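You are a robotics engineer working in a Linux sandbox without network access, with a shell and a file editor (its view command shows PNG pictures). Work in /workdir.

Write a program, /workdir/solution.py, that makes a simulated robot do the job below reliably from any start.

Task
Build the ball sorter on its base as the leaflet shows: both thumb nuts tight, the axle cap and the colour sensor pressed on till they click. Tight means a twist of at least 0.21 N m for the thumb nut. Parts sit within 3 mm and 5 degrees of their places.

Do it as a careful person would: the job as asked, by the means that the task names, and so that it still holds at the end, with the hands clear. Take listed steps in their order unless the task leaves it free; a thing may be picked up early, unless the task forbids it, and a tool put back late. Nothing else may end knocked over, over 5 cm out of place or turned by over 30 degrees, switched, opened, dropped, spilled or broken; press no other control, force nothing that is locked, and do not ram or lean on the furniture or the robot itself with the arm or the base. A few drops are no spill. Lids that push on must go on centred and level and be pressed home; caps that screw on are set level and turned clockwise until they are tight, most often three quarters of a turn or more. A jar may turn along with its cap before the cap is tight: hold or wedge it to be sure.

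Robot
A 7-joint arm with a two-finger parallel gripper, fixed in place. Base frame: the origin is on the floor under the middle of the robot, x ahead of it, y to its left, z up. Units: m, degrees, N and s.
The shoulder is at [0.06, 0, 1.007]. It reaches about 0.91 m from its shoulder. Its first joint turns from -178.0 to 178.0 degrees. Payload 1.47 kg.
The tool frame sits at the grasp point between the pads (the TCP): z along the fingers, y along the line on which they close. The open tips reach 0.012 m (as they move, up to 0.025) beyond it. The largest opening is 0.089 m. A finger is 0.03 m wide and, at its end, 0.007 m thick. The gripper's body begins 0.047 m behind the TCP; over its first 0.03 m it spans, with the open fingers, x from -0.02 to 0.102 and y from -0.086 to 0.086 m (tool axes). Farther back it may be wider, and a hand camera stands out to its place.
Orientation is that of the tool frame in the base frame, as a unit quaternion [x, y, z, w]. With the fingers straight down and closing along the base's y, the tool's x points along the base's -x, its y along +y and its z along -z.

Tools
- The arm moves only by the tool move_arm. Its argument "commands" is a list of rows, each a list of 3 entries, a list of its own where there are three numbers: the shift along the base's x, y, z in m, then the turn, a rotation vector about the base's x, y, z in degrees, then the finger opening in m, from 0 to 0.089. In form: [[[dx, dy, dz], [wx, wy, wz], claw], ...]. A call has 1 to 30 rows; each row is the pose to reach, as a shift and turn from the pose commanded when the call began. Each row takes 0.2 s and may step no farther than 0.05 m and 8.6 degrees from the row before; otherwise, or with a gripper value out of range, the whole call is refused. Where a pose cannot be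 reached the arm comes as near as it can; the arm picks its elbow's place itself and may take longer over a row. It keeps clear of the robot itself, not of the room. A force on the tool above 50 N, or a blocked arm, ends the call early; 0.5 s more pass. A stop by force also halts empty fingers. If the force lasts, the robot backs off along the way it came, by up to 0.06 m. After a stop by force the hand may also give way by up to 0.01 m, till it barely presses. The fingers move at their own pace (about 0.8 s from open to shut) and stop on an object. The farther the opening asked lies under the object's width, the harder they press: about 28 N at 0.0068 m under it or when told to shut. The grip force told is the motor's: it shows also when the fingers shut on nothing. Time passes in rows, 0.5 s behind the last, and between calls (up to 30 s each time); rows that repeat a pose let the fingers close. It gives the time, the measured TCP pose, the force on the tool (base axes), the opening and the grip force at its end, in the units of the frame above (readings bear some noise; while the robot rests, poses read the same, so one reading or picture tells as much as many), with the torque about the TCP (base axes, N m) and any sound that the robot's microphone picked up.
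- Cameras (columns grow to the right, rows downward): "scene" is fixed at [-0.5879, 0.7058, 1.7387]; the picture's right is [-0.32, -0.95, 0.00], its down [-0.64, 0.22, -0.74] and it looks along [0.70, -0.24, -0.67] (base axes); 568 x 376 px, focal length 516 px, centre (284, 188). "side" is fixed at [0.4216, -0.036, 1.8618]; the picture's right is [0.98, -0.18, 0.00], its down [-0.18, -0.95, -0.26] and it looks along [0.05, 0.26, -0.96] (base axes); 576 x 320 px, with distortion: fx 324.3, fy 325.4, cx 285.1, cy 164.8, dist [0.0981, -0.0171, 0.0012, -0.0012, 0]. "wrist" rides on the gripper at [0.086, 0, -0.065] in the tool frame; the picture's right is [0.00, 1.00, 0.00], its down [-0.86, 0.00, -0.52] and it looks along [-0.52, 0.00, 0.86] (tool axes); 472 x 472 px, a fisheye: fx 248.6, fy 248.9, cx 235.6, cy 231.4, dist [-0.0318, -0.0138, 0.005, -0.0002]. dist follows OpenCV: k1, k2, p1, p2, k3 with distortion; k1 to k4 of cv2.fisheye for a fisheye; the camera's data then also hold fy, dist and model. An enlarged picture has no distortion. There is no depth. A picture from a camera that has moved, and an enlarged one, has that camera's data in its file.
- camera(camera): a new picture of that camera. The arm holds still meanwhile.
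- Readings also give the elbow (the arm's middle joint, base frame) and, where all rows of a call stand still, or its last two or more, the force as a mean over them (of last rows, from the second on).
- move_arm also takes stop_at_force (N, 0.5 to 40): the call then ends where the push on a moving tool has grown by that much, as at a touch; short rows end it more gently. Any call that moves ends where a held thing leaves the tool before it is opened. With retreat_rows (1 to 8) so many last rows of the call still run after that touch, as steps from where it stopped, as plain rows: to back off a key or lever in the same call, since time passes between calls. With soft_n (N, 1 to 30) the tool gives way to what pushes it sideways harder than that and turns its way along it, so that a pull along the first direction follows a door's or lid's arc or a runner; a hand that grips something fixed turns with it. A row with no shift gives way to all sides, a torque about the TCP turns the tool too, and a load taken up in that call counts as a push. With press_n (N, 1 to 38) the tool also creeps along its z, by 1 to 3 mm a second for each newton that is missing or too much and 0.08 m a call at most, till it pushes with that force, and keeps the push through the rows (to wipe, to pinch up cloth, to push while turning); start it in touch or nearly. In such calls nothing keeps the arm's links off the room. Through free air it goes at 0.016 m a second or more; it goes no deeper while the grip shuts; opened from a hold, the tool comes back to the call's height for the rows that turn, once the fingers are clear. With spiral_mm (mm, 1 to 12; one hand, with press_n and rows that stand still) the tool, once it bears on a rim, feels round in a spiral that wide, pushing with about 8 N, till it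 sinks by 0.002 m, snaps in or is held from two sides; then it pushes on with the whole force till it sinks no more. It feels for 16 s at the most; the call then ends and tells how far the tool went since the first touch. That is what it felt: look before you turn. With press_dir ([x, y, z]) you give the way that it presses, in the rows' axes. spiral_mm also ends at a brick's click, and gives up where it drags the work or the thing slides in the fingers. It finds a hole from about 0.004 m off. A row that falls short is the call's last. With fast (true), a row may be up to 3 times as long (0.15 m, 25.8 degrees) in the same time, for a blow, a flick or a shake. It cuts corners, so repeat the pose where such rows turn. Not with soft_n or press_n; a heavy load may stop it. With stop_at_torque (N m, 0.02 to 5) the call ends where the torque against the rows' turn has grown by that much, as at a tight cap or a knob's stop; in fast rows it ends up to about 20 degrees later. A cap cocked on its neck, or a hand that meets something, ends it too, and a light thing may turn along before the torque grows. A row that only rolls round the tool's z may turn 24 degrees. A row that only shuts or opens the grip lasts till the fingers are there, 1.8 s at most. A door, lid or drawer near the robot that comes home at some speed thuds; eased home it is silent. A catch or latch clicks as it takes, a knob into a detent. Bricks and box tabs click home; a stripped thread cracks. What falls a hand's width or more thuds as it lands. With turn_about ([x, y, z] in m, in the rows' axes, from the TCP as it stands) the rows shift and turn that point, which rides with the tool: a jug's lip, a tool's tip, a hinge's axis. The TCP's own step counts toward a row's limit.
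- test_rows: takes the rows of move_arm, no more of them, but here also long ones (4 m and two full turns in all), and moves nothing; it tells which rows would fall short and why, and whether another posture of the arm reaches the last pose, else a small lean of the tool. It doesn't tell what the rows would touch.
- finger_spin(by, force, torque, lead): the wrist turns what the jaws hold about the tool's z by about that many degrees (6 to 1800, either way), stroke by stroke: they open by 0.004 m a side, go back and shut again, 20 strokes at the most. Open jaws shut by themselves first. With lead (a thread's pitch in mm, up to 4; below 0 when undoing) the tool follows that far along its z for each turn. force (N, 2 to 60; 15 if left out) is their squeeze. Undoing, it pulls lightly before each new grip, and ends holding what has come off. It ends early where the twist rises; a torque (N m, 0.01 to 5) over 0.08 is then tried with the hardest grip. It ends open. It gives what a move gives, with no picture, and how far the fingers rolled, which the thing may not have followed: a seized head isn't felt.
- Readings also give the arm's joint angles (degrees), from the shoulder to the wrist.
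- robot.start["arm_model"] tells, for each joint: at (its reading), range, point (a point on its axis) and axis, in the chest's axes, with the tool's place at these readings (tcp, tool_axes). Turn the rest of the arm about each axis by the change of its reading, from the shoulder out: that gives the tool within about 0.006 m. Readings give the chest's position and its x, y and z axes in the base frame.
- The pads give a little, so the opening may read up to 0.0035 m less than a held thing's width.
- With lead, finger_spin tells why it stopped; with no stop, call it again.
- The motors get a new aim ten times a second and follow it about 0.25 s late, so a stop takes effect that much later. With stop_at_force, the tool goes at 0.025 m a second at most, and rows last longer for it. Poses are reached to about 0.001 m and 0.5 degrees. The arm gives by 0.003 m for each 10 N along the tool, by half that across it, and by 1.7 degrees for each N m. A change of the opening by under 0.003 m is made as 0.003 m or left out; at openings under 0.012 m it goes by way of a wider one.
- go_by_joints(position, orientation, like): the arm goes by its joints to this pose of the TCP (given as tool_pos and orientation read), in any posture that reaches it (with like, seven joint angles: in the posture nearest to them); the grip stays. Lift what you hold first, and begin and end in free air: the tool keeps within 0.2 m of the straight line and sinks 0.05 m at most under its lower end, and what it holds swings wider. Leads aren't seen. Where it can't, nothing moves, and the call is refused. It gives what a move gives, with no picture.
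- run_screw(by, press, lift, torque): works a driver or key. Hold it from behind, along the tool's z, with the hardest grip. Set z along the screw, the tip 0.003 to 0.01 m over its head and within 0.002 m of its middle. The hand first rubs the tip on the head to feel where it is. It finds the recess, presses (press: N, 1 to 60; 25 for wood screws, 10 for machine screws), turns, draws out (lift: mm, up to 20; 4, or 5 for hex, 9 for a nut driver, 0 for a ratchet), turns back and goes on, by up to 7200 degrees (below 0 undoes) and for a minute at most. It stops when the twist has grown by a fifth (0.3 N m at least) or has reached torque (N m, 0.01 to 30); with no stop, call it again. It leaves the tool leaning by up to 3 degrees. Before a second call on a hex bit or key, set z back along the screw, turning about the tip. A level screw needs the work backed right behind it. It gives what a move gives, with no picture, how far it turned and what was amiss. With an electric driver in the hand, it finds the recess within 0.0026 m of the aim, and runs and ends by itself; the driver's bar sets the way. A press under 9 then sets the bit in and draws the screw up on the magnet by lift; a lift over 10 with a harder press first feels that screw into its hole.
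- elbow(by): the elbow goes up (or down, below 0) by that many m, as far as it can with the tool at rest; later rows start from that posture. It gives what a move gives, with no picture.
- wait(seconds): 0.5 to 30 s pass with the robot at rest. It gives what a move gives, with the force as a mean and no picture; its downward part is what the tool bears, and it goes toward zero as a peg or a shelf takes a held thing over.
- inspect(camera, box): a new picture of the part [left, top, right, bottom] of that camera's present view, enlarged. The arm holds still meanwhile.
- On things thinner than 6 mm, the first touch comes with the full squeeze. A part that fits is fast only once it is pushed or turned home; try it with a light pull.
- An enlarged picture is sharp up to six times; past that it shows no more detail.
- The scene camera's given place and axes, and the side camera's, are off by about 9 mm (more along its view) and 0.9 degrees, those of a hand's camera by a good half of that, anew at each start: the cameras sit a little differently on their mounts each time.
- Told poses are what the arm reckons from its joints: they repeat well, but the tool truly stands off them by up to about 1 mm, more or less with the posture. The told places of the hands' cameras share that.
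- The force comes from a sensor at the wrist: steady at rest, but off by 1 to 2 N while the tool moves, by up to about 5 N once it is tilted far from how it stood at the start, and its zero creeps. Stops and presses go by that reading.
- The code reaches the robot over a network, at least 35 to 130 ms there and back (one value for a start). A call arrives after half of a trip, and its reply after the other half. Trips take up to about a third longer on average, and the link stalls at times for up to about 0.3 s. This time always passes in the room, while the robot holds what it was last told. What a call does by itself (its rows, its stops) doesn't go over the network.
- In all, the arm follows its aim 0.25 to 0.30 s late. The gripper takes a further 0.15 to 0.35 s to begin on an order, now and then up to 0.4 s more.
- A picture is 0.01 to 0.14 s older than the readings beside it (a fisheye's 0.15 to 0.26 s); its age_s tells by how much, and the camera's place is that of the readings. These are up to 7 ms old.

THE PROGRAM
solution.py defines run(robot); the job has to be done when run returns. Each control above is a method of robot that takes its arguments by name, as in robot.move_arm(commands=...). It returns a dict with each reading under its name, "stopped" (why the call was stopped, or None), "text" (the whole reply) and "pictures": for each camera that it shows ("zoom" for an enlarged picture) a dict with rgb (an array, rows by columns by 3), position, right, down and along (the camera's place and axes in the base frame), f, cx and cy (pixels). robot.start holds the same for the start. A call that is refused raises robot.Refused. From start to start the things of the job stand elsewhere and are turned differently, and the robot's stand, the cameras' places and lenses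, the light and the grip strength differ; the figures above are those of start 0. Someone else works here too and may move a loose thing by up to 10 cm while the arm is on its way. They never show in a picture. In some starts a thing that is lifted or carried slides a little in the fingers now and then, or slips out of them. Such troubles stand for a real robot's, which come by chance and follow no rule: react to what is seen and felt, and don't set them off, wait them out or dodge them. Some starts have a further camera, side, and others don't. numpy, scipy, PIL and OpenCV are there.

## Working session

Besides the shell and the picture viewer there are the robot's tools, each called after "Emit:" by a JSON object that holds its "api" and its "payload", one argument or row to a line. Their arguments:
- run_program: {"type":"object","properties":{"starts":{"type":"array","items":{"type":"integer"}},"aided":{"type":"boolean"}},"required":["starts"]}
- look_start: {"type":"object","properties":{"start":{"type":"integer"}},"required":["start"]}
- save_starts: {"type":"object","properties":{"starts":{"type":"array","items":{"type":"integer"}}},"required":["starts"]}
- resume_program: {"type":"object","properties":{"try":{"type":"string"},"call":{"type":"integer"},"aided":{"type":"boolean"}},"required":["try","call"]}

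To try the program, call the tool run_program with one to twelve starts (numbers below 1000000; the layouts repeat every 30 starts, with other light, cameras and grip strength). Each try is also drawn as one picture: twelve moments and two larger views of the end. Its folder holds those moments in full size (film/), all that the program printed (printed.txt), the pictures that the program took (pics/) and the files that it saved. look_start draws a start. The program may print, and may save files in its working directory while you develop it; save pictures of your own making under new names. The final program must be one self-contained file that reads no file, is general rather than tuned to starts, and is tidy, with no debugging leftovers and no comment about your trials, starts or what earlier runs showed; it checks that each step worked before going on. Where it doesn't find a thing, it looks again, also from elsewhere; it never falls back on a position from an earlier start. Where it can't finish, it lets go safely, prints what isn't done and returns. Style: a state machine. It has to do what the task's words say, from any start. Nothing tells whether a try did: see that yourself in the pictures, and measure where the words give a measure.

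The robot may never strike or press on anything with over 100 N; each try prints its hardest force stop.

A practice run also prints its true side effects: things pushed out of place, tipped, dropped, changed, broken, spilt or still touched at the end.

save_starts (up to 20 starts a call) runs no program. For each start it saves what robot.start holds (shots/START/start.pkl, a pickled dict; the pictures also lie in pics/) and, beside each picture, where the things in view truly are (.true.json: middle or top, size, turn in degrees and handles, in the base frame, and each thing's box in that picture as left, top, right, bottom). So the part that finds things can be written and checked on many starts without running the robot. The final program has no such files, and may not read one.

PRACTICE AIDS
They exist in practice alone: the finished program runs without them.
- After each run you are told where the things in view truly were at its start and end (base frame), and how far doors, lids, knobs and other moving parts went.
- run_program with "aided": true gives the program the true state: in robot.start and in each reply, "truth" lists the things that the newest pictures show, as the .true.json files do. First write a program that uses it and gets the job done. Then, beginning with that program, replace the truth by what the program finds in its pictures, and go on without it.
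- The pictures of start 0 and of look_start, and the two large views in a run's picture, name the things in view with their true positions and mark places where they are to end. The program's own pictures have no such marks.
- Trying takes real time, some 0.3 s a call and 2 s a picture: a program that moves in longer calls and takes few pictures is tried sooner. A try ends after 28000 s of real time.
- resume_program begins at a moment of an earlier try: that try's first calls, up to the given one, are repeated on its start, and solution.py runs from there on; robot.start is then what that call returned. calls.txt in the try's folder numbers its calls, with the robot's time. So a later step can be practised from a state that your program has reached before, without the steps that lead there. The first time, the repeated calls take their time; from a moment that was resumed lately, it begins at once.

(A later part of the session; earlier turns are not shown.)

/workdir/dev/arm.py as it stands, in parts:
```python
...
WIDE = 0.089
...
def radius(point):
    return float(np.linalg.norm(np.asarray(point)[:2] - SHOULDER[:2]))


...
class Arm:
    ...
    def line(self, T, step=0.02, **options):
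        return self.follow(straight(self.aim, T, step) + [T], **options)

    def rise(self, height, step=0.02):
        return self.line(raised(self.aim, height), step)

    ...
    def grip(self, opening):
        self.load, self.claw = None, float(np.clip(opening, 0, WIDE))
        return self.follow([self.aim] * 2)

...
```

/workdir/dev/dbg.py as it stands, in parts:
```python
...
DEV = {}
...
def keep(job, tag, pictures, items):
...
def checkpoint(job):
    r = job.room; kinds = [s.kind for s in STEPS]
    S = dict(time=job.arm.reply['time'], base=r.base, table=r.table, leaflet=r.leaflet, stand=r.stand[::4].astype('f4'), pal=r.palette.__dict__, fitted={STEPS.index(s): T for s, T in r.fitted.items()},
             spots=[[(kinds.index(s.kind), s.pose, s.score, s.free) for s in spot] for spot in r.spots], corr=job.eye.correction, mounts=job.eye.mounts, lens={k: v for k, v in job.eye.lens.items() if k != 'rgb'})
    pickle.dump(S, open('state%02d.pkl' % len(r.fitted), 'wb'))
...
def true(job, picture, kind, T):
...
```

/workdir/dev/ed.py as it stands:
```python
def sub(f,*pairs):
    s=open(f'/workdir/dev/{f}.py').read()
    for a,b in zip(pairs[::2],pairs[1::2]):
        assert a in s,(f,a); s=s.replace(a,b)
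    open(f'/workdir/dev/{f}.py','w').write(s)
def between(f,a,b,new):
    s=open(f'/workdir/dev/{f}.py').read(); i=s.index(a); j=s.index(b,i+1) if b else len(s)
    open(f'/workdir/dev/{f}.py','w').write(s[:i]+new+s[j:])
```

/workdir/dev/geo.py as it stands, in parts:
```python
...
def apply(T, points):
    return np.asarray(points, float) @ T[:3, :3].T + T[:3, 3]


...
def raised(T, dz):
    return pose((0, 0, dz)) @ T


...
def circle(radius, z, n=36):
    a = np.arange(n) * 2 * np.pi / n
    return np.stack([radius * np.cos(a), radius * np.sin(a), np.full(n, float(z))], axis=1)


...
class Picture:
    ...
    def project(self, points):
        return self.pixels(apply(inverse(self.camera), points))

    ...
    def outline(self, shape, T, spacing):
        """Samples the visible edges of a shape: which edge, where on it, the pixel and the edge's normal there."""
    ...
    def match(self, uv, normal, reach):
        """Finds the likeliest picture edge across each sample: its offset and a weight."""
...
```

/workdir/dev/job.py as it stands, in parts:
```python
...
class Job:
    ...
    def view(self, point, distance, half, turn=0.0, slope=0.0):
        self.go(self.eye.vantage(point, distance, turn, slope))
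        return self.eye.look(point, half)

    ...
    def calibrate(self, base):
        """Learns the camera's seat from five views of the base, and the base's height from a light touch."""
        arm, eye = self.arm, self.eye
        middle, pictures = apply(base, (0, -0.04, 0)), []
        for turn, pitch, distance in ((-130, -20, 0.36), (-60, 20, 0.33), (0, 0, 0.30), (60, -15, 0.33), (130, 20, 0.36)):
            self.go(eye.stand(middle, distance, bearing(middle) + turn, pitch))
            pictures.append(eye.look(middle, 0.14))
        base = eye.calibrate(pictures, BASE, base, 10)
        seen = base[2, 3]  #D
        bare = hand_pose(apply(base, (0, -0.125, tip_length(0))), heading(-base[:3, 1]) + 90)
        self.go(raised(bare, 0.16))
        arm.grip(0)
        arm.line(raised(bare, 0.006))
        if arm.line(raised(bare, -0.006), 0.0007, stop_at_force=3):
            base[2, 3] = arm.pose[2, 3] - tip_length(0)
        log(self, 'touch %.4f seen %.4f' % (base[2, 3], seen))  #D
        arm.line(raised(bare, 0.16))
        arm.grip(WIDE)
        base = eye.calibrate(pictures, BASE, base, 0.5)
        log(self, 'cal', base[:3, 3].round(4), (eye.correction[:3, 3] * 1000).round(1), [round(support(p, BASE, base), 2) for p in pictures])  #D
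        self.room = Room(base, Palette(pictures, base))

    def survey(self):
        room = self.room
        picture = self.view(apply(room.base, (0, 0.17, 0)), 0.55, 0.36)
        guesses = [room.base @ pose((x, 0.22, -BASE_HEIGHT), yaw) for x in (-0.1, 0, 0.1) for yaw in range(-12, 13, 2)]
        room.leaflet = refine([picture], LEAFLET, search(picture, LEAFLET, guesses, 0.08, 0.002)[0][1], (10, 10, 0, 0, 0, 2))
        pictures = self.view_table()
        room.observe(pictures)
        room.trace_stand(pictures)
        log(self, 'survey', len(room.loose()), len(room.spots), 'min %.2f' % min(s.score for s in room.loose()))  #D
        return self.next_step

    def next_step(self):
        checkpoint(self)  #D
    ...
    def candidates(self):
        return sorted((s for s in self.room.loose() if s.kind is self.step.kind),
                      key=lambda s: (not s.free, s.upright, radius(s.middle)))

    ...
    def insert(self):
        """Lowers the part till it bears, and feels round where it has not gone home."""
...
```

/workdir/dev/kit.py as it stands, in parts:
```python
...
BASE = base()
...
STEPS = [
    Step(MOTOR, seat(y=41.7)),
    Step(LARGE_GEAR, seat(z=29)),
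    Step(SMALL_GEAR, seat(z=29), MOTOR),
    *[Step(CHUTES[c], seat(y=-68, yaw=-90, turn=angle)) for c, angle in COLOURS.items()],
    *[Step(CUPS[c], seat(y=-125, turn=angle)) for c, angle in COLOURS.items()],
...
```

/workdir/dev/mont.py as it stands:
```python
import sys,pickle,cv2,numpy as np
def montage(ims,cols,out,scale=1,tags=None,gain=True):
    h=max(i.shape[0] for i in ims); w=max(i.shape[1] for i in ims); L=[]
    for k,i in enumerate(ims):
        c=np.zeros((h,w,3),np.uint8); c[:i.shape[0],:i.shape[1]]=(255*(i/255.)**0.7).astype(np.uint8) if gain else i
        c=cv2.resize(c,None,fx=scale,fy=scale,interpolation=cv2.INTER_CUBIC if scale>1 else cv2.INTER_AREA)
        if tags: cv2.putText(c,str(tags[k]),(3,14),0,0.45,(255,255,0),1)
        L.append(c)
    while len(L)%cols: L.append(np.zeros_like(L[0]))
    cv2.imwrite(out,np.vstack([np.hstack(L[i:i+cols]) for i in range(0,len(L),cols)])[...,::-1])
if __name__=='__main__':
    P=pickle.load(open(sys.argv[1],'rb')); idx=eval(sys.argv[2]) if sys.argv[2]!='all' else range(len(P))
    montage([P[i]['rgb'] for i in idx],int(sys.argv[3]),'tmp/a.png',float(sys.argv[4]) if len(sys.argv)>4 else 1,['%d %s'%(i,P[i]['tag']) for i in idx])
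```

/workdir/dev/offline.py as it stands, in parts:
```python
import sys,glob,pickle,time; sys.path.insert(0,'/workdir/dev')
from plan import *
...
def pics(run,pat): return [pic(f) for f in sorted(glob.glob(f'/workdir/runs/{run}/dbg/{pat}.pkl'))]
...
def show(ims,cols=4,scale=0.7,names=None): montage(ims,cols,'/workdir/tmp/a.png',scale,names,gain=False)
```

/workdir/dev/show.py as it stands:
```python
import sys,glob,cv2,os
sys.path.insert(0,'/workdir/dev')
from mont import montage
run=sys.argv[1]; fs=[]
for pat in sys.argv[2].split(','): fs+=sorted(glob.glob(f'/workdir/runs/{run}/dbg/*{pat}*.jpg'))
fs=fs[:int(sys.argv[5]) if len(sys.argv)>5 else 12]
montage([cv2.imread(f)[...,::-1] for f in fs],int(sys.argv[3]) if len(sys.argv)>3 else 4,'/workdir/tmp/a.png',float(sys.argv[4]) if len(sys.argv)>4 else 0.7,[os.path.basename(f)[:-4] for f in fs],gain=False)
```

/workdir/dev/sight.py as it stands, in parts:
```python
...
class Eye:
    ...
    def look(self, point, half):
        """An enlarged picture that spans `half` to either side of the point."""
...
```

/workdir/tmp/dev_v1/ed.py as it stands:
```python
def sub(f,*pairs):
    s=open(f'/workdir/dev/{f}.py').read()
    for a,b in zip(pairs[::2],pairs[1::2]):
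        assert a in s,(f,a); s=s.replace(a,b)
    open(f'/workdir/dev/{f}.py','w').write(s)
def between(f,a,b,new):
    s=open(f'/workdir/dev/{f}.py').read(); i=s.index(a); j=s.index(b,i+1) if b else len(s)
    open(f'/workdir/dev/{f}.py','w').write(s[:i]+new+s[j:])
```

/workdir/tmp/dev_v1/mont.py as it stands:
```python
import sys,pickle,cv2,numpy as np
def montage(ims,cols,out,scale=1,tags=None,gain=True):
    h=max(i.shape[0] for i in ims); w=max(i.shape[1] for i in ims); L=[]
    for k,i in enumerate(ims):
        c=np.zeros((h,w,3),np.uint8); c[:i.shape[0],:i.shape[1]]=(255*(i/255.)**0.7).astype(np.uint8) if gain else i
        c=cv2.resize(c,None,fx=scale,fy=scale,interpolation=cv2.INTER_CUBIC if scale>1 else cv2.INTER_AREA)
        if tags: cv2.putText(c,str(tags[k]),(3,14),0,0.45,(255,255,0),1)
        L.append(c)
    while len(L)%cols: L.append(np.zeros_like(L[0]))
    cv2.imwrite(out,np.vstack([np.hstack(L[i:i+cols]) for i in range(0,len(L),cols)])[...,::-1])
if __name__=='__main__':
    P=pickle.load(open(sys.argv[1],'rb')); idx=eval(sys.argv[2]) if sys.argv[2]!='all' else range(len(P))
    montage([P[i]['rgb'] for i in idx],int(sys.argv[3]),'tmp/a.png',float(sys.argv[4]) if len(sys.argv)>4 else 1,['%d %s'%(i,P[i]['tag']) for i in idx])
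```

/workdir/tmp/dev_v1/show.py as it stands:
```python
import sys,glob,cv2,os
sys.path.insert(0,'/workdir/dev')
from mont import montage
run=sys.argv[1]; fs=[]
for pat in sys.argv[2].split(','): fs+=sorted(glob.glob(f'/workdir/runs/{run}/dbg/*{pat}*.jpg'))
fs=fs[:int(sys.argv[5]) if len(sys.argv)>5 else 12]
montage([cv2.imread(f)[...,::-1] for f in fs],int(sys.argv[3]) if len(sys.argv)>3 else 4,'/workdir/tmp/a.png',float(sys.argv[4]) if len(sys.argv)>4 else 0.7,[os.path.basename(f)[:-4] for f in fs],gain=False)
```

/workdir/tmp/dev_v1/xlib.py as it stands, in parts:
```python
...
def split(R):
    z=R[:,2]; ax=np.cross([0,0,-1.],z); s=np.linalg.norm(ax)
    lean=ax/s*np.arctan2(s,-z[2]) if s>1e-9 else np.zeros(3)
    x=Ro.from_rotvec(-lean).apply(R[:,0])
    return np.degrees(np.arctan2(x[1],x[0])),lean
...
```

```bash
cd /workdir && cat > tmp/q1.py <<'EOF'
import sys; sys.path.insert(0,'/workdir/dev')
from offline import *
import collections,re
kinds={s.kind.name.replace(' ',''):s.kind for s in STEPS}
def truth(D,kind,T):
    th=D['pic'].get('truth')
    if not th: return None
    if isinstance(th,dict): th=th.get('things') or sum((v if isinstance(v,list) else v.get('things',[]) for v in th.values()),[])
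    th=[t for t in th if t['name'].split()[-1]==kind.name.split()[-1] and ('gear' not in kind.name or t['name']==kind.name)]
    if not th: return None
    m=apply(T,kind.middle); t=min(th,key=lambda t:np.linalg.norm(t['centre']-m))
    return (t['centre']-m)*1000,t
R=collections.defaultdict(list)
for run in sorted(glob.glob('/workdir/runs/%s_*'%sys.argv[1])):
    fs=sorted(glob.glob(run+'/dbg/*.pkl')); ver=[]; held=[]
    for f in fs:
        m=re.match(r'\d+_(\w+)_(held|verify|pregrasp)',f.split('/')[-1])
        if not m: continue
        D=pickle.load(open(f,'rb')); k=kinds[m[1]]; t=truth(D,k,D['poses'][0])
        if t is None or t[1]['tilt']%180>1: continue
        if m[2]=='verify': ver.append(t[0]); 
        if m[2]=='held': held.append((k.name.split()[-1] if 'chute' in k.name or 'cup' in k.name else k.name,t[0],D['pic']['tool']))
    off=np.mean(ver,0); print(run[-8:],'verify mean',off.round(2),'sd',np.std(ver,0).round(2))
    E=[]
    for n,d,tool in held:
        e=(d-off); e=np.r_[e@tool[:3,0],e@tool[:3,1],e[2]]; R[n].append(e); E.append(e)
    print('   held-verify in tool x,y, z up',np.mean(E,0).round(2),np.std(E,0).round(2))
for n,v in R.items(): print(n,len(v),np.mean(v,0).round(2),np.std(v,0).round(2))
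EOF
python3 tmp/q1.py 020; grep -h ": insert" runs/020_*/log.txt | awk '{for(i=1;i<=NF;i++) if($i=="entry"){print $2,$3,$(i+2),$(i+3),$(i+4)}}' | sed 's/(//; s/insert//; s/://' | sort | awk '{k=$1 " " ($2 ~ /^[a-z]/ ? $2 : ""); a[k]=a[k] "  " $(NF-2) "," $(NF-1) "," $NF} END{for(k in a) print k, a[k]}' | sort; grep -h "touch\|cal " runs/020_*/log.txt
```

```text
_start10 verify mean [-1.28 -0.18  1.  ] sd [0.45 0.44 0.36]
   held-verify in tool x,y, z up [ 0.26  0.1  -0.39] [0.51 0.46 0.45]
_start13 verify mean [0.5  0.66 0.19] sd [0.5  0.43 0.3 ]
   held-verify in tool x,y, z up [ 0.37 -0.4   0.09] [0.39 0.45 0.47]
0_start2 verify mean [-1.11  1.97  0.25] sd [0.51 0.46 0.46]
   held-verify in tool x,y, z up [ 0.56 -0.11  0.54] [0.59 0.33 0.34]
_start26 verify mean [ 0.13 -1.33  0.38] sd [0.51 0.46 0.32]
   held-verify in tool x,y, z up [ 0.09 -0.31  0.39] [0.55 0.41 0.27]
_start28 verify mean [ 0.28  0.84 -0.11] sd [0.33 0.38 0.44]
   held-verify in tool x,y, z up [0.33 0.05 0.39] [0.42 0.33 0.41]
0_start7 verify mean [0.13 1.21 0.78] sd [0.4  0.32 0.49]
   held-verify in tool x,y, z up [ 0.6  -0.11  0.41] [1.46 0.8  0.95]
motor 7 [ 1.35 -0.12  0.51] [0.31 0.36 0.38]
large gear 6 [0.15 0.1  0.07] [0.32 0.38 0.49]
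small gear 6 [0.33 0.14 0.31] [0.35 0.32 0.6 ]
chute 19 [ 0.59 -0.22  0.63] [1.37 0.77 0.91]
cup 18 [ 0.63 -0.07  0.36] [0.45 0.3  0.38]
pillar 12 [ 0.07 -0.05 -0.02] [0.25 0.43 0.58]
deck plate 6 [ 0.07 -0.48 -0.32] [0.34 0.64 0.53]
pocket disc 6 [-0.13  0.01  0.32] [0.12 0.35 0.21]
sensor bracket 14 [ 0.17 -0.51 -0.01] [0.53 0.35 0.35]
feed tube 5 [ 0.4  -0.4   0.28] [0.36 0.48 0.3 ]
hopper 8 [ 0.05  0.12 -0.05] [0.42 0.4  0.36]
axle cap   -1.3,0.2,-7.3  0.1,0.7,0.5  0.7,-0.6,0.1  1.1,0.1,-5.8  2.7,-0.1,-8.7  3.9,0.5,-1.3  3.9,0.5,-1.7
blue chute   -0.1,-1.2,-15.0  -0.3,-0.1,-18.9  -0.3,0.5,-0.1  -1.7,-0.3,-0.4  -2.0,0.3,-12.7  0.1,0.7,0.4  0.2,1.0,-0.2
blue cup   -0.1,-0.4,-0.0  -0.4,0.3,0.4  0.1,0.7,-0.1  0.2,0.3,0.5  0.5,0.3,-0.2  0.5,0.5,-0.0
colour sensor   -0.1,-0.1,-1.4  -0.2,-0.5,-7.1  -0.3,-0.2,-6.2  -0.3,1.9,-2.6  -0.4,0.1,-0.4  1.2,-0.2,-1.2
deck plate   -0.4,0.7,0.4  0.1,-0.6,0.3  0.2,-1.0,-23.5  0.4,-0.2,0.8  16.0,-0.8,-18.2  4.4,-0.9,-5.9
feed tube   -0.3,0.2,0.5  -0.4,0.1,-0.0  -0.6,-1.0,0.0  -1.3,2.2,0.4  0.1,0.5,0.2  0.8,0.8,-0.2
green chute   0.1,0.0,0.2  0.1,0.1,-11.7  0.2,0.5,-0.3  0.3,0.3,0.2  0.5,0.4,0.3  0.8,0.0,-0.9
green cup   -0.1,-0.3,-0.0  -0.2,0.0,-1.3  -0.3,0.0,-2.2  -0.4,-0.2,-2.3  0.3,0.1,0.2  0.6,0.0,0.4
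hopper    -0.2,0.6,0.3  0.0,0.2,-1.8  0.1,-0.4,-0.3  0.1,0.3,-0.2  0.2,0.3,-1.0  0.3,-0.6,-1.0  0.4,0.3,-0.3  0.5,-0.0,-0.4
large gear   -0.1,-0.3,0.2  -0.1,-0.5,0.2  0.3,-0.5,-0.0  0.4,-0.0,-0.7  0.5,-0.1,-0.2  0.6,-0.3,0.0
motor    -0.0,-0.2,-6.9  -0.1,0.4,0.5  -0.4,-0.2,-5.8  -0.5,0.3,-5.5  0.2,-0.1,0.3  0.2,0.2,0.5  0.6,0.3,0.7
pillar    -0.1,-0.3,0.7  -0.1,0.6,-0.5  -0.2,-0.7,0.0  0.1,-0.4,0.4  0.2,-0.3,0.0  0.3,-0.1,0.4  0.3,-0.4,-0.2  0.4,-0.2,-0.4  0.6,0.1,0.1  0.7,-0.1,-0.7  0.9,-0.4,0.5  1.0,-0.3,0.3
pocket disc   -0.0,0.6,-0.7  0.1,-0.5,-0.4  0.2,-0.3,-0.7  0.2,0.0,-0.7  0.4,-0.1,-0.4  0.6,-0.3,-0.9
red chute   -0.1,-0.5,-0.4  -0.4,-0.2,-0.1  -1.5,0.5,0.1  0.2,-0.2,0.2  0.5,-0.2,-0.1  0.6,0.2,-12.3
red cup   -0.0,-0.1,0.1  -0.1,-0.3,-0.1  -0.2,-0.5,-0.1  -0.3,-0.4,0.2  -0.4,-0.2,-1.8  0.5,-0.5,0.3
sensor bracket   -0.0,-0.1,-7.3  -0.2,-0.0,0.4  -0.3,-0.6,0.4  -0.3,0.0,-7.7  -0.3,0.0,0.8  -0.7,-1.1,-12.2  0.3,-0.4,-7.5  0.4,-0.3,-7.9  0.5,-0.3,-7.3  0.5,-0.4,-7.9  0.5,-0.4,-8.0  0.7,-0.1,-8.2  0.9,0.3,0.1  1.0,-0.7,-17.0  1.3,-0.2,-6.6
small gear   -0.3,-0.4,0.1  0.0,-0.0,0.0  0.1,-0.1,0.2  0.7,-0.1,-0.2  0.9,-0.1,-0.2  0.9,-0.1,0.3
thumb nut   -0.1,0.1,0.5  -0.2,0.1,0.1  -0.2,0.4,0.4  -0.2,0.7,-0.2  -0.5,-0.5,-0.4  -0.6,0.2,-0.2  -0.6,0.6,0.5  0.1,-0.4,-0.3  0.5,-0.6,-5.4  0.5,0.9,-0.2  0.7,0.4,-0.7  0.8,0.1,-0.0
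   45 : touch 0.7517 seen 0.7502
   49 : cal [0.4501 0.4215 0.751 ] [-2.  3. -8.] [0.65, 0.7, 0.63, 0.66, 0.72]
  145    ! the tool went since the first touch: [-0.0007, -0.0011, 0.0]
  260    ! the tool went since the first touch: [-0.0012, -0.0015, 0.0001]
  444    ! the tool went since the first touch: [-0.0007, -0.002, -0.0027]
   47 : touch 0.7523 seen 0.7514
   52 : cal [ 0.5145 -0.0704  0.7519] [-0.8  0.1  3. ] [0.73, 0.75, 0.69, 0.71, 0.75]
  150    ! the tool went since the first touch: [-0.0005, 0.0, -0.0075]
  687    ! the tool went since the first touch: [-0.0015, 0.0, -0.0081]
 1353    ! the tool went since the first touch: [-0.0021, 0.0008, -0.0102]
 1377    ! the tool went since the first touch: [-0.0026, -0.0006, -0.0012]
 1402    ! the tool went since the first touch: [-0.0018, -0.001, -0.0007]
 1462    ! the tool went since the first touch: [-0.0016, -0.0013, -0.0006]
 1483    ! the tool went since the first touch: [-0.0008, 0.0, -0.0003]
 1507    ! the tool went since the first touch: [-0.0025, -0.0004, -0.0013]
 1562    ! the tool went since the first touch: [-0.0007, 0.0001, -0.0004]
 1586    ! the tool went since the first touch: [-0.0031, -0.0004, -0.0016]
 1609    ! the tool went since the first touch: [-0.0031, -0.001, -0.0019]
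 1667    ! the tool went since the first touch: [0.0018, -0.0001, -0.0045]
   44 : touch 0.7523 seen 0.7504
   48 : cal [0.5561 0.3134 0.7513] [1.1 1.9 9.2] [0.69, 0.75, 0.69, 0.7, 0.76]
  153    ! the tool went since the first touch: [-0.0014, -0.0024, 0.0001]
  493    ! the tool went since the first touch: [-0.0005, -0.0006, -0.0125]
  605    ! the tool went since the first touch: [-0.0001, 0.0011, -0.0023]
 1280    ! the tool went since the first touch: [-0.0011, -0.0007, -0.0135]
   46 : touch 0.7521 seen 0.7504
   50 : cal [ 0.5149 -0.1688  0.7515] [ 1.9  3.7 -0.1] [0.73, 0.75, 0.7, 0.72, 0.75]
   45 : touch 0.7522 seen 0.7515
   49 : cal [0.5192 0.2787 0.7519] [-5.   4.5 -8.6] [0.68, 0.71, 0.67, 0.63, 0.74]
  329    ! the tool went since the first touch: [-0.0008, 0.0018, -0.0149]
  342    ! the tool went since the first touch: [-0.0012, 0.0026, -0.0149]
  640    ! the tool went since the first touch: [-0.0011, 0.0011, -0.0082]
  876    ! the tool went since the first touch: [-0.0011, -0.0005, -0.0013]
   46 : touch 0.7521 seen 0.7503
   50 : cal [0.5196 0.3489 0.7512] [-1.8  0.2  7.3] [0.64, 0.69, 0.63, 0.58, 0.68]
  369    ! the tool went since the first touch: [0.0001, 0.0011, -0.0125]
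  590    ! the tool went since the first touch: [-0.0011, 0.0024, -0.0232]
 1075    ! the tool went since the first touch: [0.0004, 0.0001, -0.0018] / heard: snap
```

```bash
cd /workdir && python3 - <<'EOF'
import sys,glob,cv2,os
sys.path.insert(0,'/workdir/dev')
from mont import montage
g=lambda s,p:sorted(glob.glob(f'/workdir/runs/020_start{s}/dbg/*{p}*.jpg'))
fs=g(7,'greenchute_held')[:1]+g(28,'bluechute_held')[:1]+g(28,'pillar_locate')[:2]+g(28,'pillar_locate')[4:6]+g(2,'motor_held')[:1]+g(2,'motor_verify')[:1]+g(10,'coloursensor_verify')+g(10,'coloursensor_held')+g(10,'review')+g(13,'review')
montage([cv2.imread(f)[...,::-1] for f in fs],4,'/workdir/tmp/a.png',0.8,[f.split('/')[-3][9:]+os.path.basename(f)[:-4] for f in fs],gain=False)
EOF
python3 - <<'EOF'
import json,glob
S={}
for f in glob.glob('/workdir/shots/*/**/*.true.json',recursive=True):
    d=json.load(open(f)); d=d if isinstance(d,list) else d.get('things',d)
    for t in d: S.setdefault(t['name'],set()).add(tuple(t.get('size',())))
for k,v in S.items(): print(k,sorted(v)[:3])
EOF
```

```text
motor [(0.032, 0.032, 0.046)]
small gear [(0.029, 0.029, 0.02)]
large gear [(0.054, 0.054, 0.042)]
chute [(0.067, 0.024, 0.058)]
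catch cup [(0.044, 0.044, 0.028)]
pillar [(0.024, 0.024, 0.062)]
deck plate [(0.232, 0.144, 0.023)]
pocket disc [(0.108, 0.108, 0.028)]
feed tube [(0.057, 0.024, 0.046)]
hopper [(0.056, 0.056, 0.042)]
sensor bracket [(0.029, 0.022, 0.04)]
```

View /workdir/tmp/a.png

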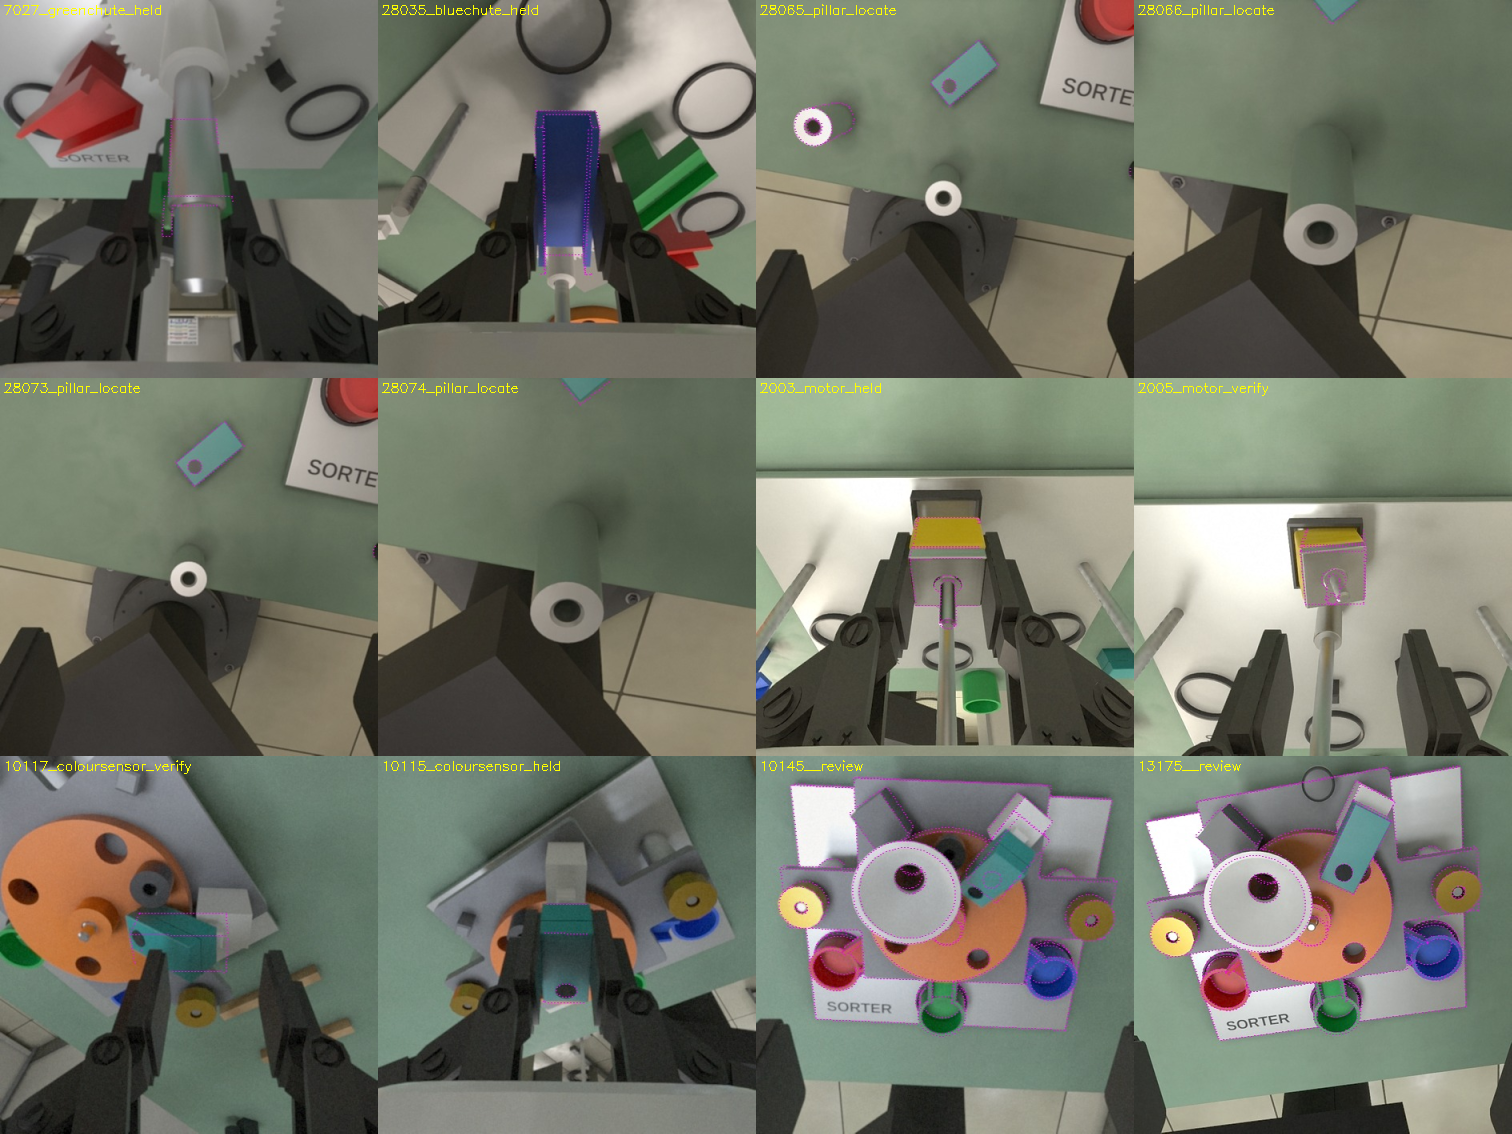

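```bash
cd /workdir && cat > tmp/q2.py <<'EOF'
import sys; sys.path.insert(0,'/workdir/dev')
from offline import *
kinds={s.kind.name.replace(' ',''):s.kind for s in STEPS}
def crop(p,kind,T,size=480):
    uv=p.project(apply(T,kind.shape.points)); c=(uv.min(0)+uv.max(0))/2; h=np.ptp(uv,axis=0).max()/2*1.25; s=size/2/h
    M=np.array([[s,0,size/2-s*c[0]],[0,s,size/2-s*c[1]]]); im=cv2.warpAffine((255*(p.rgb/255.)**0.6).astype(np.uint8),M,(size,size),flags=cv2.INTER_CUBIC)
    for u in p.outline(kind.shape,T,8/s)[2]: cv2.circle(im,tuple(int(round(x)) for x in M@np.r_[u,1]),1,(255,0,255),-1)
    return im
if __name__=='__main__':
    ims=[];names=[]
    for a in sys.argv[2:]:
        run,pat=a.split(':'); p=pics(f'{sys.argv[1]}_start{run}','*'+pat+'*')[0]; k=kinds[p.name.split('_')[1]]
        ims.append(crop(p,k,p.info['poses'][0])); names.append(a)
    show(ims,3,1.0,names)
EOF
python3 tmp/q2.py 020 26:motor_held 26:motor_pre 26:motor_ver 26:axlecap_held 26:redcup_held 26:redchute_held
```

```text
(no output)
```

View /workdir/tmp/a.png

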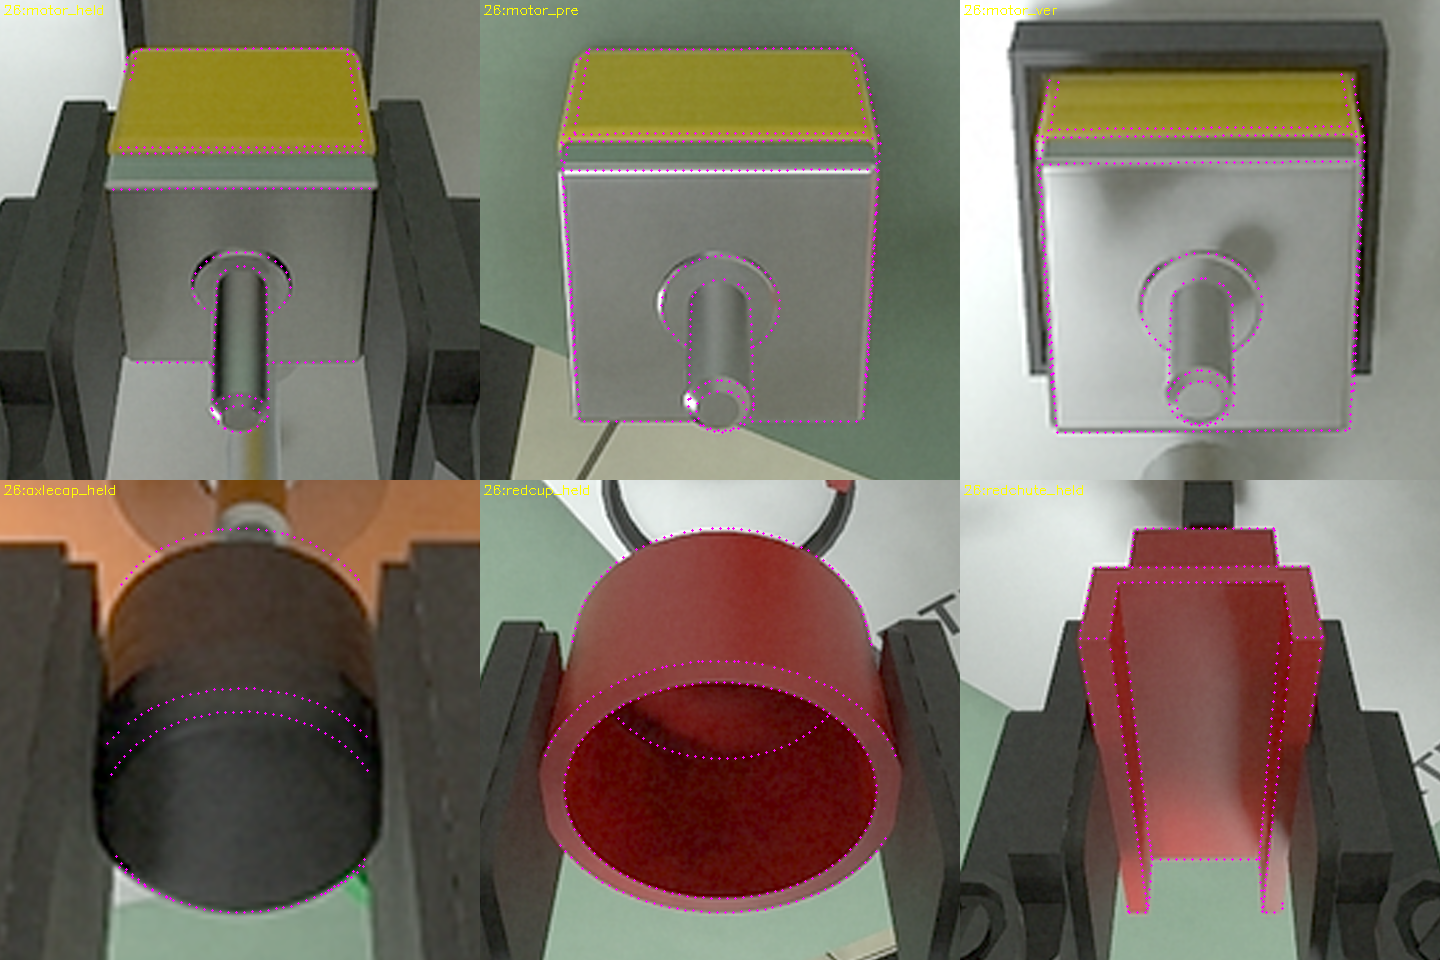

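```bash
cd /workdir && cat dev/measure.py dev/load.py; for r in runs/00*_start1 runs/01[012]_start1; do echo $r $(ls $r | head -8 | tr '\n' ' ') $(ls $r/pics | wc -l); done; cat tmp/m2.py | head -40; du -sh runs; df -h /workdir | tail -1
```

```text
import sys,pickle; sys.path.insert(0,'dev')
from geo import *
from mont import montage
def fingers(d):
    T=np.eye(4); T[:3,:3]=d['R']; T[:3,3]=d['p']; w=d['w']*500
    s=block(36,40,-60,15).at(y=w+18)+block(36,40,-60,15).at(y=-w-18)+block(54,110,-62,-47)
    s=s.moved(T); return [s.points[s.faces]]
def measure(build,par,free,data,T0,corr=np.zeros(6),fit_corr=False,reaches=(12,8,5,3,3,2,2),slack=0.0004,fit_z=False,out=None):
    pics=[Picture(d) for d in data]
    for p,d in zip(pics,data): p.blockers=fingers(d)
    n=len(free); x=np.r_[[par[k] for k in free],np.zeros(4),corr*[1000,1000,1000,1,1,1],np.zeros(3*len(pics))]
    sig=np.r_[np.full(n,3.),10,10,5 if fit_z else 1e-3,20,np.array([5,5,5,.7,.7,.7])*(1 if fit_corr else 1e-4),np.full(3*len(pics),slack*1000)]; x0=x.copy()
    def state(x,sh=None):
        sh=sh or build(dict(par,**dict(zip(free,x[:n]))))
        T=pose(x[n:n+3]*MM)@T0@pose(yaw=x[n+3]); C=pose(x[n+4:n+7]*MM,turn=x[n+7:n+10])
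        return sh,T,[pose(x[n+10+3*i:n+13+3*i]*MM)@p.told@C for i,p in enumerate(pics)]
    for reach in reaches:
        sh,T,cams=state(x); S=[]
        for p,c in zip(pics,cams):
            p.camera=c; e,t,uv,nr=p.outline(sh,T,4); o,w=p.match(uv,nr,reach); S.append((sh.edges[e],t,np.sum(uv*nr,1)+o,nr,w))
        def res(x,sh=None):
            sh,T,cams=state(x,sh)
            return np.concatenate([np.sum(p.pixels(apply(inverse(c)@T,sh.points[e[:,0]]*(1-t[:,None])+sh.points[e[:,1]]*t[:,None]))*nr,1)-g for p,c,(e,t,g,nr,w) in zip(pics,cams,S)])
        r=res(x); J=np.stack([(res(x+np.eye(len(x))[i]*.01,None if i<n else sh)-r)/.01 for i in range(len(x))],1); w0=np.concatenate([s[4] for s in S]); dx=np.zeros(len(x))
        for it in range(6):
            rr=r+J@dx; w=w0/(1+(rr/(reach*.25))**2)**2*0.3
            H=J.T@(J*w[:,None])+np.diag(sig**-2.); dx=-np.linalg.solve(H,J.T@(w*r)+(x-x0)/sig**2)
        x=x+dx
    sd=np.sqrt(np.diag(np.linalg.inv(H))); sh,T,cams=state(x)
    print(' '.join('%s=%.2f(%.2f)'%(k,x[i],sd[i]) for i,k in enumerate(free)))
    print('  pos',T[:3,3].round(4),'yaw %.2f'%np.degrees(np.arctan2(T[1,0],T[0,0])),'rms %.2f'%np.sqrt(np.sum(w*rr**2)/w.sum()),'slack %.2f'%x[n+10:].std(), ('corr',x[n+4:n+10].round(3),sd[n+4:n+10].round(2)) if fit_corr else '')
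    ims=[]
    for p,c in zip(pics,cams):
        p.camera=c; im=p.rgb.copy(); uv=p.outline(sh,T,4)[2]
        for u in uv: im[int(round(u[1])),int(round(u[0]))]=(255,0,255); im[int(round(u[1])),int(round(u[0]))+1]=(255,0,255)
        ims.append(im)
    return ims,x[n+4:n+10]*[.001,.001,.001,1,1,1],T
def base(p):
    s=block(p['bw'],p['b1']+p['b0'],-p['bt'],0).at(y=(p['b1']-p['b0'])/2)
    for k in(-1,0,1):
        s=s+tube(p['ro'],p['ri'],0,p['rh']).at(y=-p['rr']).turned(k*p['ang'])+peg(p['ps'],0,p['ph'],p['pc']).at(y=-p['pr']).turned(k*p['ang'])
    s=s+loft([rectangle(p['mo'],p['mo'],0),rectangle(p['mo'],p['mo'],p['mh']),rectangle(p['mi'],p['mi'],p['mh']),rectangle(p['mi'],p['mi'],0)],True).at(y=p['my'])
    s=s+lathe([(p['a0'],0),(p['a0'],p['h0']),(p['a1'],p['h0']),(p['a1'],p['h1']),(p['a2'],p['h1']),(p['a2'],p['h2']-1),(p['a2']-1,p['h2'])],n=24)
    for k in(-1,1): s=s+lathe([(p['rod'],0),(p['rod'],p['rodh']-.5),(p['rod']-.5,p['rodh'])],n=24).at(x=k*p['rx'])
    return s
import sys,pickle,json,glob,os; sys.path.insert(0,'/workdir/dev')
from geo import *
from mont import montage
def revive(d):
    p=Picture.__new__(Picture); p.__dict__.update(d); p.maps={}
    p.tone=cv2.GaussianBlur(np.log(p.rgb.astype(np.float32)+40),(0,0),0.9); return p
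def survey(run):
    D=pickle.load(open(f'/workdir/runs/{run}/survey.pkl','rb')); D['pics']={k:[revive(d) for d in L] for k,L in D['pics'].items()}; return D
def truth(s):
    T={}
    for f in glob.glob(f'/workdir/shots/{s%30}/pics/*.true.json'):
        for t in json.load(open(f))['things']: T[(t['name'],tuple(t['centre']))]=t
    return list(T.values())
def draw(p,items,im=None):
    im=p.rgb.copy() if im is None else im
    for it in items:
        for u in p.outline(it[0],it[1],3)[2]: im[int(round(u[1])),int(round(u[0]))]=it[2] if len(it)>2 else (255,0,255)
    return im
runs/002_start1 pics 6
runs/004_start1 calls.txt film film.png pics printed.txt solution.py 20
runs/005_start1 calls.txt film film.png pics printed.txt solution.py 16
runs/006_start1 calls.txt film film.png pics pics.pkl printed.txt solution.py 22
runs/007_start1 calls.txt film film.png pics pics.pkl printed.txt solution.py 150
runs/008_start1 calls.txt film film.png pics pics.pkl printed.txt solution.py 22
runs/009_start1 calls.txt film film.png pics printed.txt solution.py 132
runs/010_start1 calls.txt film film.png pics pics.pkl printed.txt solution.py 140
runs/011_start1 calls.txt film film.png pics pics.pkl printed.txt solution.py 10
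runs/012_start1 calls.txt film film.png pics pics.pkl printed.txt solution.py 78
import sys; sys.path.insert(0,'dev')
from measure import *
P=pickle.load(open('runs/007_start1/pics.pkl','rb'))
corr=np.array([.0023,.00575,-.0045,1.0,-.117,-.275])
def sel(n): return [p for p in P if p['tag'].startswith(n)]
def gear(ro,ri,N,z0,z1,a1=.13,a2=.33,ph=0):
    a=(np.arange(N)[:,None]+np.array([-a2,-a1,a1,a2]))*2*np.pi/N+np.radians(ph); r=np.tile([ri,ro,ro,ri],(N,1))
    xy=np.stack([(r*np.cos(a)).ravel(),(r*np.sin(a)).ravel()],1)
    return loft([np.c_[xy,np.full(4*N,z0)],np.c_[xy,np.full(4*N,z1)],circle(3,z1,4*N),circle(3,z0,4*N)],True)
def chute(p):
    def U(x,z):
        w,i,h,t=p['w']/2,p['wi']/2,p['h'],p['t']; c,s=np.cos(np.radians(p['sl'])),np.sin(np.radians(p['sl']))
        return np.array([(x*c+v*s+p['x0'],y,p['z0']-x*s+v*c) for y,v in((-i,h),(-w,h),(-w,0),(w,0),(w,h),(i,h),(i,t),(-i,t))])[[1,2,3,4,5,6,7,0]]
    top=rectangle(p['pl'],p['w']-.02,p['z0']+1); top[:,2]-=top[:,0]*np.tan(np.radians(p['sl']))
    return loft([U(-p['L']/2,0),U(p['L']/2,0)])+loft([rectangle(p['pl'],p['w']-.02,0),top])
def deck(p):
    e,w,b,f,h=p['ex'],p['wx'],p['by'],p['fy'],p['ey']
    o=[(w,-f),(w,-h),(e,-h),(e,h),(w,h),(w,b),(-w,b),(-w,h),(-e,h),(-e,-h),(-w,-h),(-w,-f)]
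    s=loft([np.c_[o,np.zeros(12)],np.c_[o,np.full(12,p['t'])]])+mark(circle(p['r0'],p['t']))
    for k in(-1,0,1): s=s+mark(circle(p['r1'],p['t'])).at(y=-p['hr']).turned(k*p['ang'])
    for k in(-1,1): s=s+mark(circle(p['r2'],p['t'])).at(x=k*p['rx'])+peg(p['ps'],p['t'],p['ph'],1.2).at(y=p['pr']).turned(k*p['pa'])
    return s
def disc(p):
    s=lathe([(p['R'],0),(p['R'],p['t']),(p['hub'],p['t']),(p['hub'],p['h']),(p['b'],p['h']),(p['b'],0)],True,72)
    for k in range(4): s=s+mark(circle(p['r'],p['t'])).at(x=p['pr']).turned(90*k)
    return s
def count(n,X,r,z):
    p=Picture(sel(n)[0],pose(corr[:3],turn=corr[3:])); a=np.arange(720)*np.pi/360
    uv=p.project(np.c_[X[0]+r*np.cos(a),X[1]+r*np.sin(a),np.full(720,z)]).astype('f4')
    g=cv2.remap(p.tone,uv[None,:,0],uv[None,:,1],cv2.INTER_LINEAR)[0].mean(1); f=np.abs(np.fft.rfft(g)); return int(f[10:].argmax()+10)
NS=count('sgear',[0.3737,0.3673],.015,.749); NL=count('lgear',[0.4326,0.3042],.0275,.7486); print(NS,NL)
J={
'motor':(lambda p:block(p['s'],p['s'],0,p['h'])+lathe([(p['r'],p['h']),(p['r'],p['H']-.7),(p['r']-.7,p['H'])],n=24)+mark(circle(p['b'],p['h']+.5)),dict(s=32,h=30,r=3,H=46,b=6),[0.635,0.057,.74],108),
'sgear':(lambda p:gear(p['R'],p['ri'],NS,0,p['t'],p['a1']/10,p['a2']/10)+lathe([(p['hub'],p['t']),(p['hub'],p['h']-1),(p['hub']-1,p['h']),(p['b'],p['h']),(p['b'],0)],True),dict(R=16.2,ri=13.5,a1=1.3,a2=3.3,t=9.5,hub=7.5,h=19.5,b=3.3),[0.3737,0.3673,.74],2),
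'lgear':(lambda p:gear(p['R'],p['ri'],NL,0,p['t'],p['a1']/10,p['a2']/10)+lathe([(p['hub'],p['t']),(p['hub'],p['h']-1),(p['hub']-1,p['h']),(p['b'],p['h']),(p['b'],0)],True),dict(R=28.8,ri=26.1,a1=1.3,a2=3.3,t=9,hub=8,h=40.5,b=4.3),[0.4326,0.3042,.74],-175),
'chute':(chute,dict(w=24,wi=18,h=12.5,t=3,sl=13.5,x0=0,z0=37,L=66,pl=24),[0.375,0.132,.74],-40),
'pillar':(lambda p:lathe([(p['R'],0),(p['R'],p['h']),(p['b'],p['h']),(p['b']-1.2,p['h']-1.2),(p['b']-1.2,0)],True),dict(R=12,h=62,b=5.7),[0.46,0.186,.74],0),
'disc':(disc,dict(R=54,t=14,hub=12,h=28,b=4.4,r=8,pr=42),[0.571,0.158,.74],-90),
'hopper':(lambda p:lathe([(p['r'],0),(p['r'],p['t']),(p['R'],p['h']),(p['Ri'],p['h']),(p['b'],p['t2']),(p['b'],0)],True),dict(r=15.5,t=16,R=28,Ri=25,h=42,b=9,t2=16),[0.581,0.317,.74],0),
'bracket':(lambda p:block(p['l'],p['w'],0,p['h'])+peg(p['s'],p['h'],p['H'],1.2).at(x=p['x']),dict(l=29,w=22,h=32,s=10,H=40,x=5),[0.313,-0.051,.74],-151),
1.6G	runs
/dev/vda        252G  3.1G   79G   4% /
```

```bash
cd /workdir && cat > tmp/e2.py <<'EOF'
import sys; sys.path.insert(0,'/workdir/dev')
from ed import *
sub('job','''        arm.line(raised(bare, 0.16))
        arm.grip(WIDE)
        base = eye.calibrate(pictures, BASE, base, 0.5)
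''','''        arm.rise(0.02)
        close = eye.look(apply(arm.pose, (0, 0, 0.05)), 0.08)
        arm.line(raised(bare, 0.16))
        arm.grip(WIDE)
        pickle.dump([{a: v for a, v in p.__dict__.items() if a not in ('tone', 'maps')} for p in pictures + [close]] + [base.copy(), eye.correction], open('cal.pkl', 'wb'))  #D
        base = eye.calibrate(pictures + [close], BASE, base, 0.15)
''')
sub('job',"""        return self.next_step

    def next_step""","""        if DEV.get('study'): return study(self)  #D
        return self.next_step

    def next_step""")
s=open('/workdir/dev/dbg.py').read()
s+='''
def study(job):
    checkpoint(job); job.arm.claw = WIDE
    for name in DEV['study']:
        job.step = next(s for s in STEPS if s.kind.name == name)
        part = min(job.candidates(), key=lambda s: abs(radius(s.middle) - 0.48)); k = part.kind
        P = [job.view(part.middle, d, 0.75 * k.size.max(), turn, slope) for d, turn, slope in ((0.2, 0, 0), (0.18, 0, 50), (0.18, 70, 60), (0.18, 140, 45), (0.18, -70, 65), (0.18, -140, 45))]
        keep(job, 'study', P, [(k.shape, part.pose)])
'''
open('/workdir/dev/dbg.py','w').write(s)
EOF
python3 tmp/e2.py && python3 dev/build.py "{'study':['motor','axle cap','colour sensor','thumb nut','red chute','red cup','feed tube','sensor bracket','hopper','small gear']}"
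```

```text
(no output)
```

Emit:
{"api": "run_program", "payload": {
  "starts": [26,18],
  "aided": true
}}

```text
start 26: the program ran to its end; ended at 391 s after 202 calls; force stops 0; side effects: none; picture: runs/021_start26/film.png
truly, at the start (base frame, m): motor middle [0.298, -0.028, 0.763], turned -153.0 degrees; small gear middle [0.377, 0.037, 0.75], turned -30.0 degrees; large gear middle [0.39, 0.199, 0.761], turned 19.0 degrees; chute middle [0.309, -0.142, 0.769], turned -74.0 degrees; catch cup middle [0.372, -0.348, 0.754], turned 15.0 degrees; chute middle [0.443, 0.326, 0.769], turned -75.0 degrees; catch cup middle [0.297, -0.364, 0.754], turned 26.0 degrees; chute middle [0.41, 0.115, 0.769], turned -130.0 degrees; catch cup middle [0.425, -0.448, 0.754], turned 2.0 degrees; pillar middle [0.715, 0.19, 0.771], turned -131.0 degrees; pillar middle [0.455, 0.237, 0.771], turned 112.0 degrees; deck plate middle [0.608, -0.575, 0.762], turned 37.0 degrees; pocket disc middle [0.565, 0.043, 0.754], turned -110.0 degrees; feed tube middle [0.324, -0.51, 0.763], turned -74.0 degrees; hopper middle [0.579, 0.174, 0.761], turned 131.0 degrees; sensor bracket middle [0.682, 0.101, 0.76], turned 1.0 degrees
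truly, at the end (base frame, m): motor middle [0.298, -0.028, 0.763], turned -153.0 degrees; small gear middle [0.377, 0.037, 0.75], turned -30.0 degrees; large gear middle [0.39, 0.199, 0.761], turned 19.0 degrees; chute middle [0.309, -0.142, 0.769], turned -74.0 degrees; catch cup middle [0.372, -0.348, 0.754], turned 15.0 degrees; chute middle [0.443, 0.326, 0.769], turned -75.0 degrees; catch cup middle [0.297, -0.364, 0.754], turned 26.0 degrees; chute middle [0.41, 0.115, 0.769], turned -130.0 degrees; catch cup middle [0.425, -0.448, 0.754], turned 2.0 degrees; pillar middle [0.715, 0.19, 0.771], turned -131.0 degrees; pillar middle [0.455, 0.237, 0.771], turned 112.0 degrees; deck plate middle [0.608, -0.575, 0.762], turned 37.0 degrees; pocket disc middle [0.565, 0.043, 0.754], turned -110.0 degrees; feed tube middle [0.324, -0.51, 0.763], turned -74.0 degrees; hopper middle [0.579, 0.174, 0.761], turned 131.0 degrees; sensor bracket middle [0.682, 0.101, 0.76], turned 1.0 degrees

start 18: the program ran to its end; ended at 400 s after 197 calls; force stops 0; side effects: none; picture: runs/021_start18/film.png
truly, at the start (base frame, m): motor middle [0.311, 0.121, 0.763], turned 126.0 degrees; small gear middle [0.299, -0.099, 0.75], turned -91.0 degrees; large gear middle [0.392, 0.126, 0.761], turned -85.0 degrees; chute middle [0.675, 0.058, 0.769], turned -155.0 degrees; catch cup middle [0.381, -0.41, 0.754], turned -47.0 degrees; chute middle [0.394, 0.293, 0.769], turned -138.0 degrees; catch cup middle [0.48, -0.605, 0.754], turned 7.0 degrees; chute middle [0.578, 0.056, 0.769], turned 124.0 degrees; catch cup middle [0.299, -0.182, 0.754], turned -92.0 degrees; pillar middle [0.314, 0.308, 0.771], turned -48.0 degrees; pillar middle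 [0.427, 0.065, 0.771], turned 59.0 degrees; deck plate middle [0.554, -0.421, 0.765], turned -96.0 degrees; pocket disc middle [0.505, 0.179, 0.754], turned 162.0 degrees; feed tube middle [0.373, -0.318, 0.763], turned 134.0 degrees; hopper middle [0.51, 0.319, 0.761], turned 85.0 degrees; sensor bracket middle [0.661, -0.037, 0.76], turned 152.0 degrees
truly, at the end (base frame, m): motor middle [0.321, 0.199, 0.763], turned 129.0 degrees; small gear middle [0.299, -0.099, 0.75], turned -91.0 degrees; large gear middle [0.392, 0.126, 0.761], turned -85.0 degrees; chute middle [0.675, 0.058, 0.769], turned -155.0 degrees; catch cup middle [0.381, -0.41, 0.754], turned -47.0 degrees; chute middle [0.394, 0.293, 0.769], turned -138.0 degrees; catch cup middle [0.48, -0.605, 0.754], turned 7.0 degrees; chute middle [0.578, 0.056, 0.769], turned 124.0 degrees; catch cup middle [0.299, -0.182, 0.754], turned -92.0 degrees; pillar middle [0.314, 0.308, 0.771], turned -48.0 degrees; pillar middle [0.427, 0.065, 0.771], turned 59.0 degrees; deck plate middle [0.554, -0.421, 0.765], turned -96.0 degrees; pocket disc middle [0.505, 0.179, 0.754], turned 162.0 degrees; feed tube middle [0.373, -0.318, 0.763], turned 134.0 degrees; hopper middle [0.51, 0.319, 0.761], turned 85.0 degrees; sensor bracket middle [0.661, -0.037, 0.76], turned 152.0 degrees
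```

```bash
cd /workdir && grep -h "touch\|cal \|fail" runs/021*/log.txt | cut -c1-200; python3 dev/show.py 021_start26 motor_study,axlecap_study 4 0.8 12
```

```text
   47 : touch 0.7522 seen 0.7520
   52 : cal [ 0.5137 -0.121   0.7522] [-1.9 -1.3 -5.2] [0.66, 0.74, 0.68, 0.65, 0.74]
  161 axle cap: go failed None (-3.7 2.4 0.2 | 0.6 2.0 -31.9) [-31.5, 74.4, 1.7, 21.4, -4.1, 82.2, 39.5]
   47 : touch 0.7521 seen 0.7505
   52 : cal [ 0.515  -0.1687  0.752 ] [ 1.6  4.  -0.6] [0.72, 0.75, 0.7, 0.72, 0.75]
```

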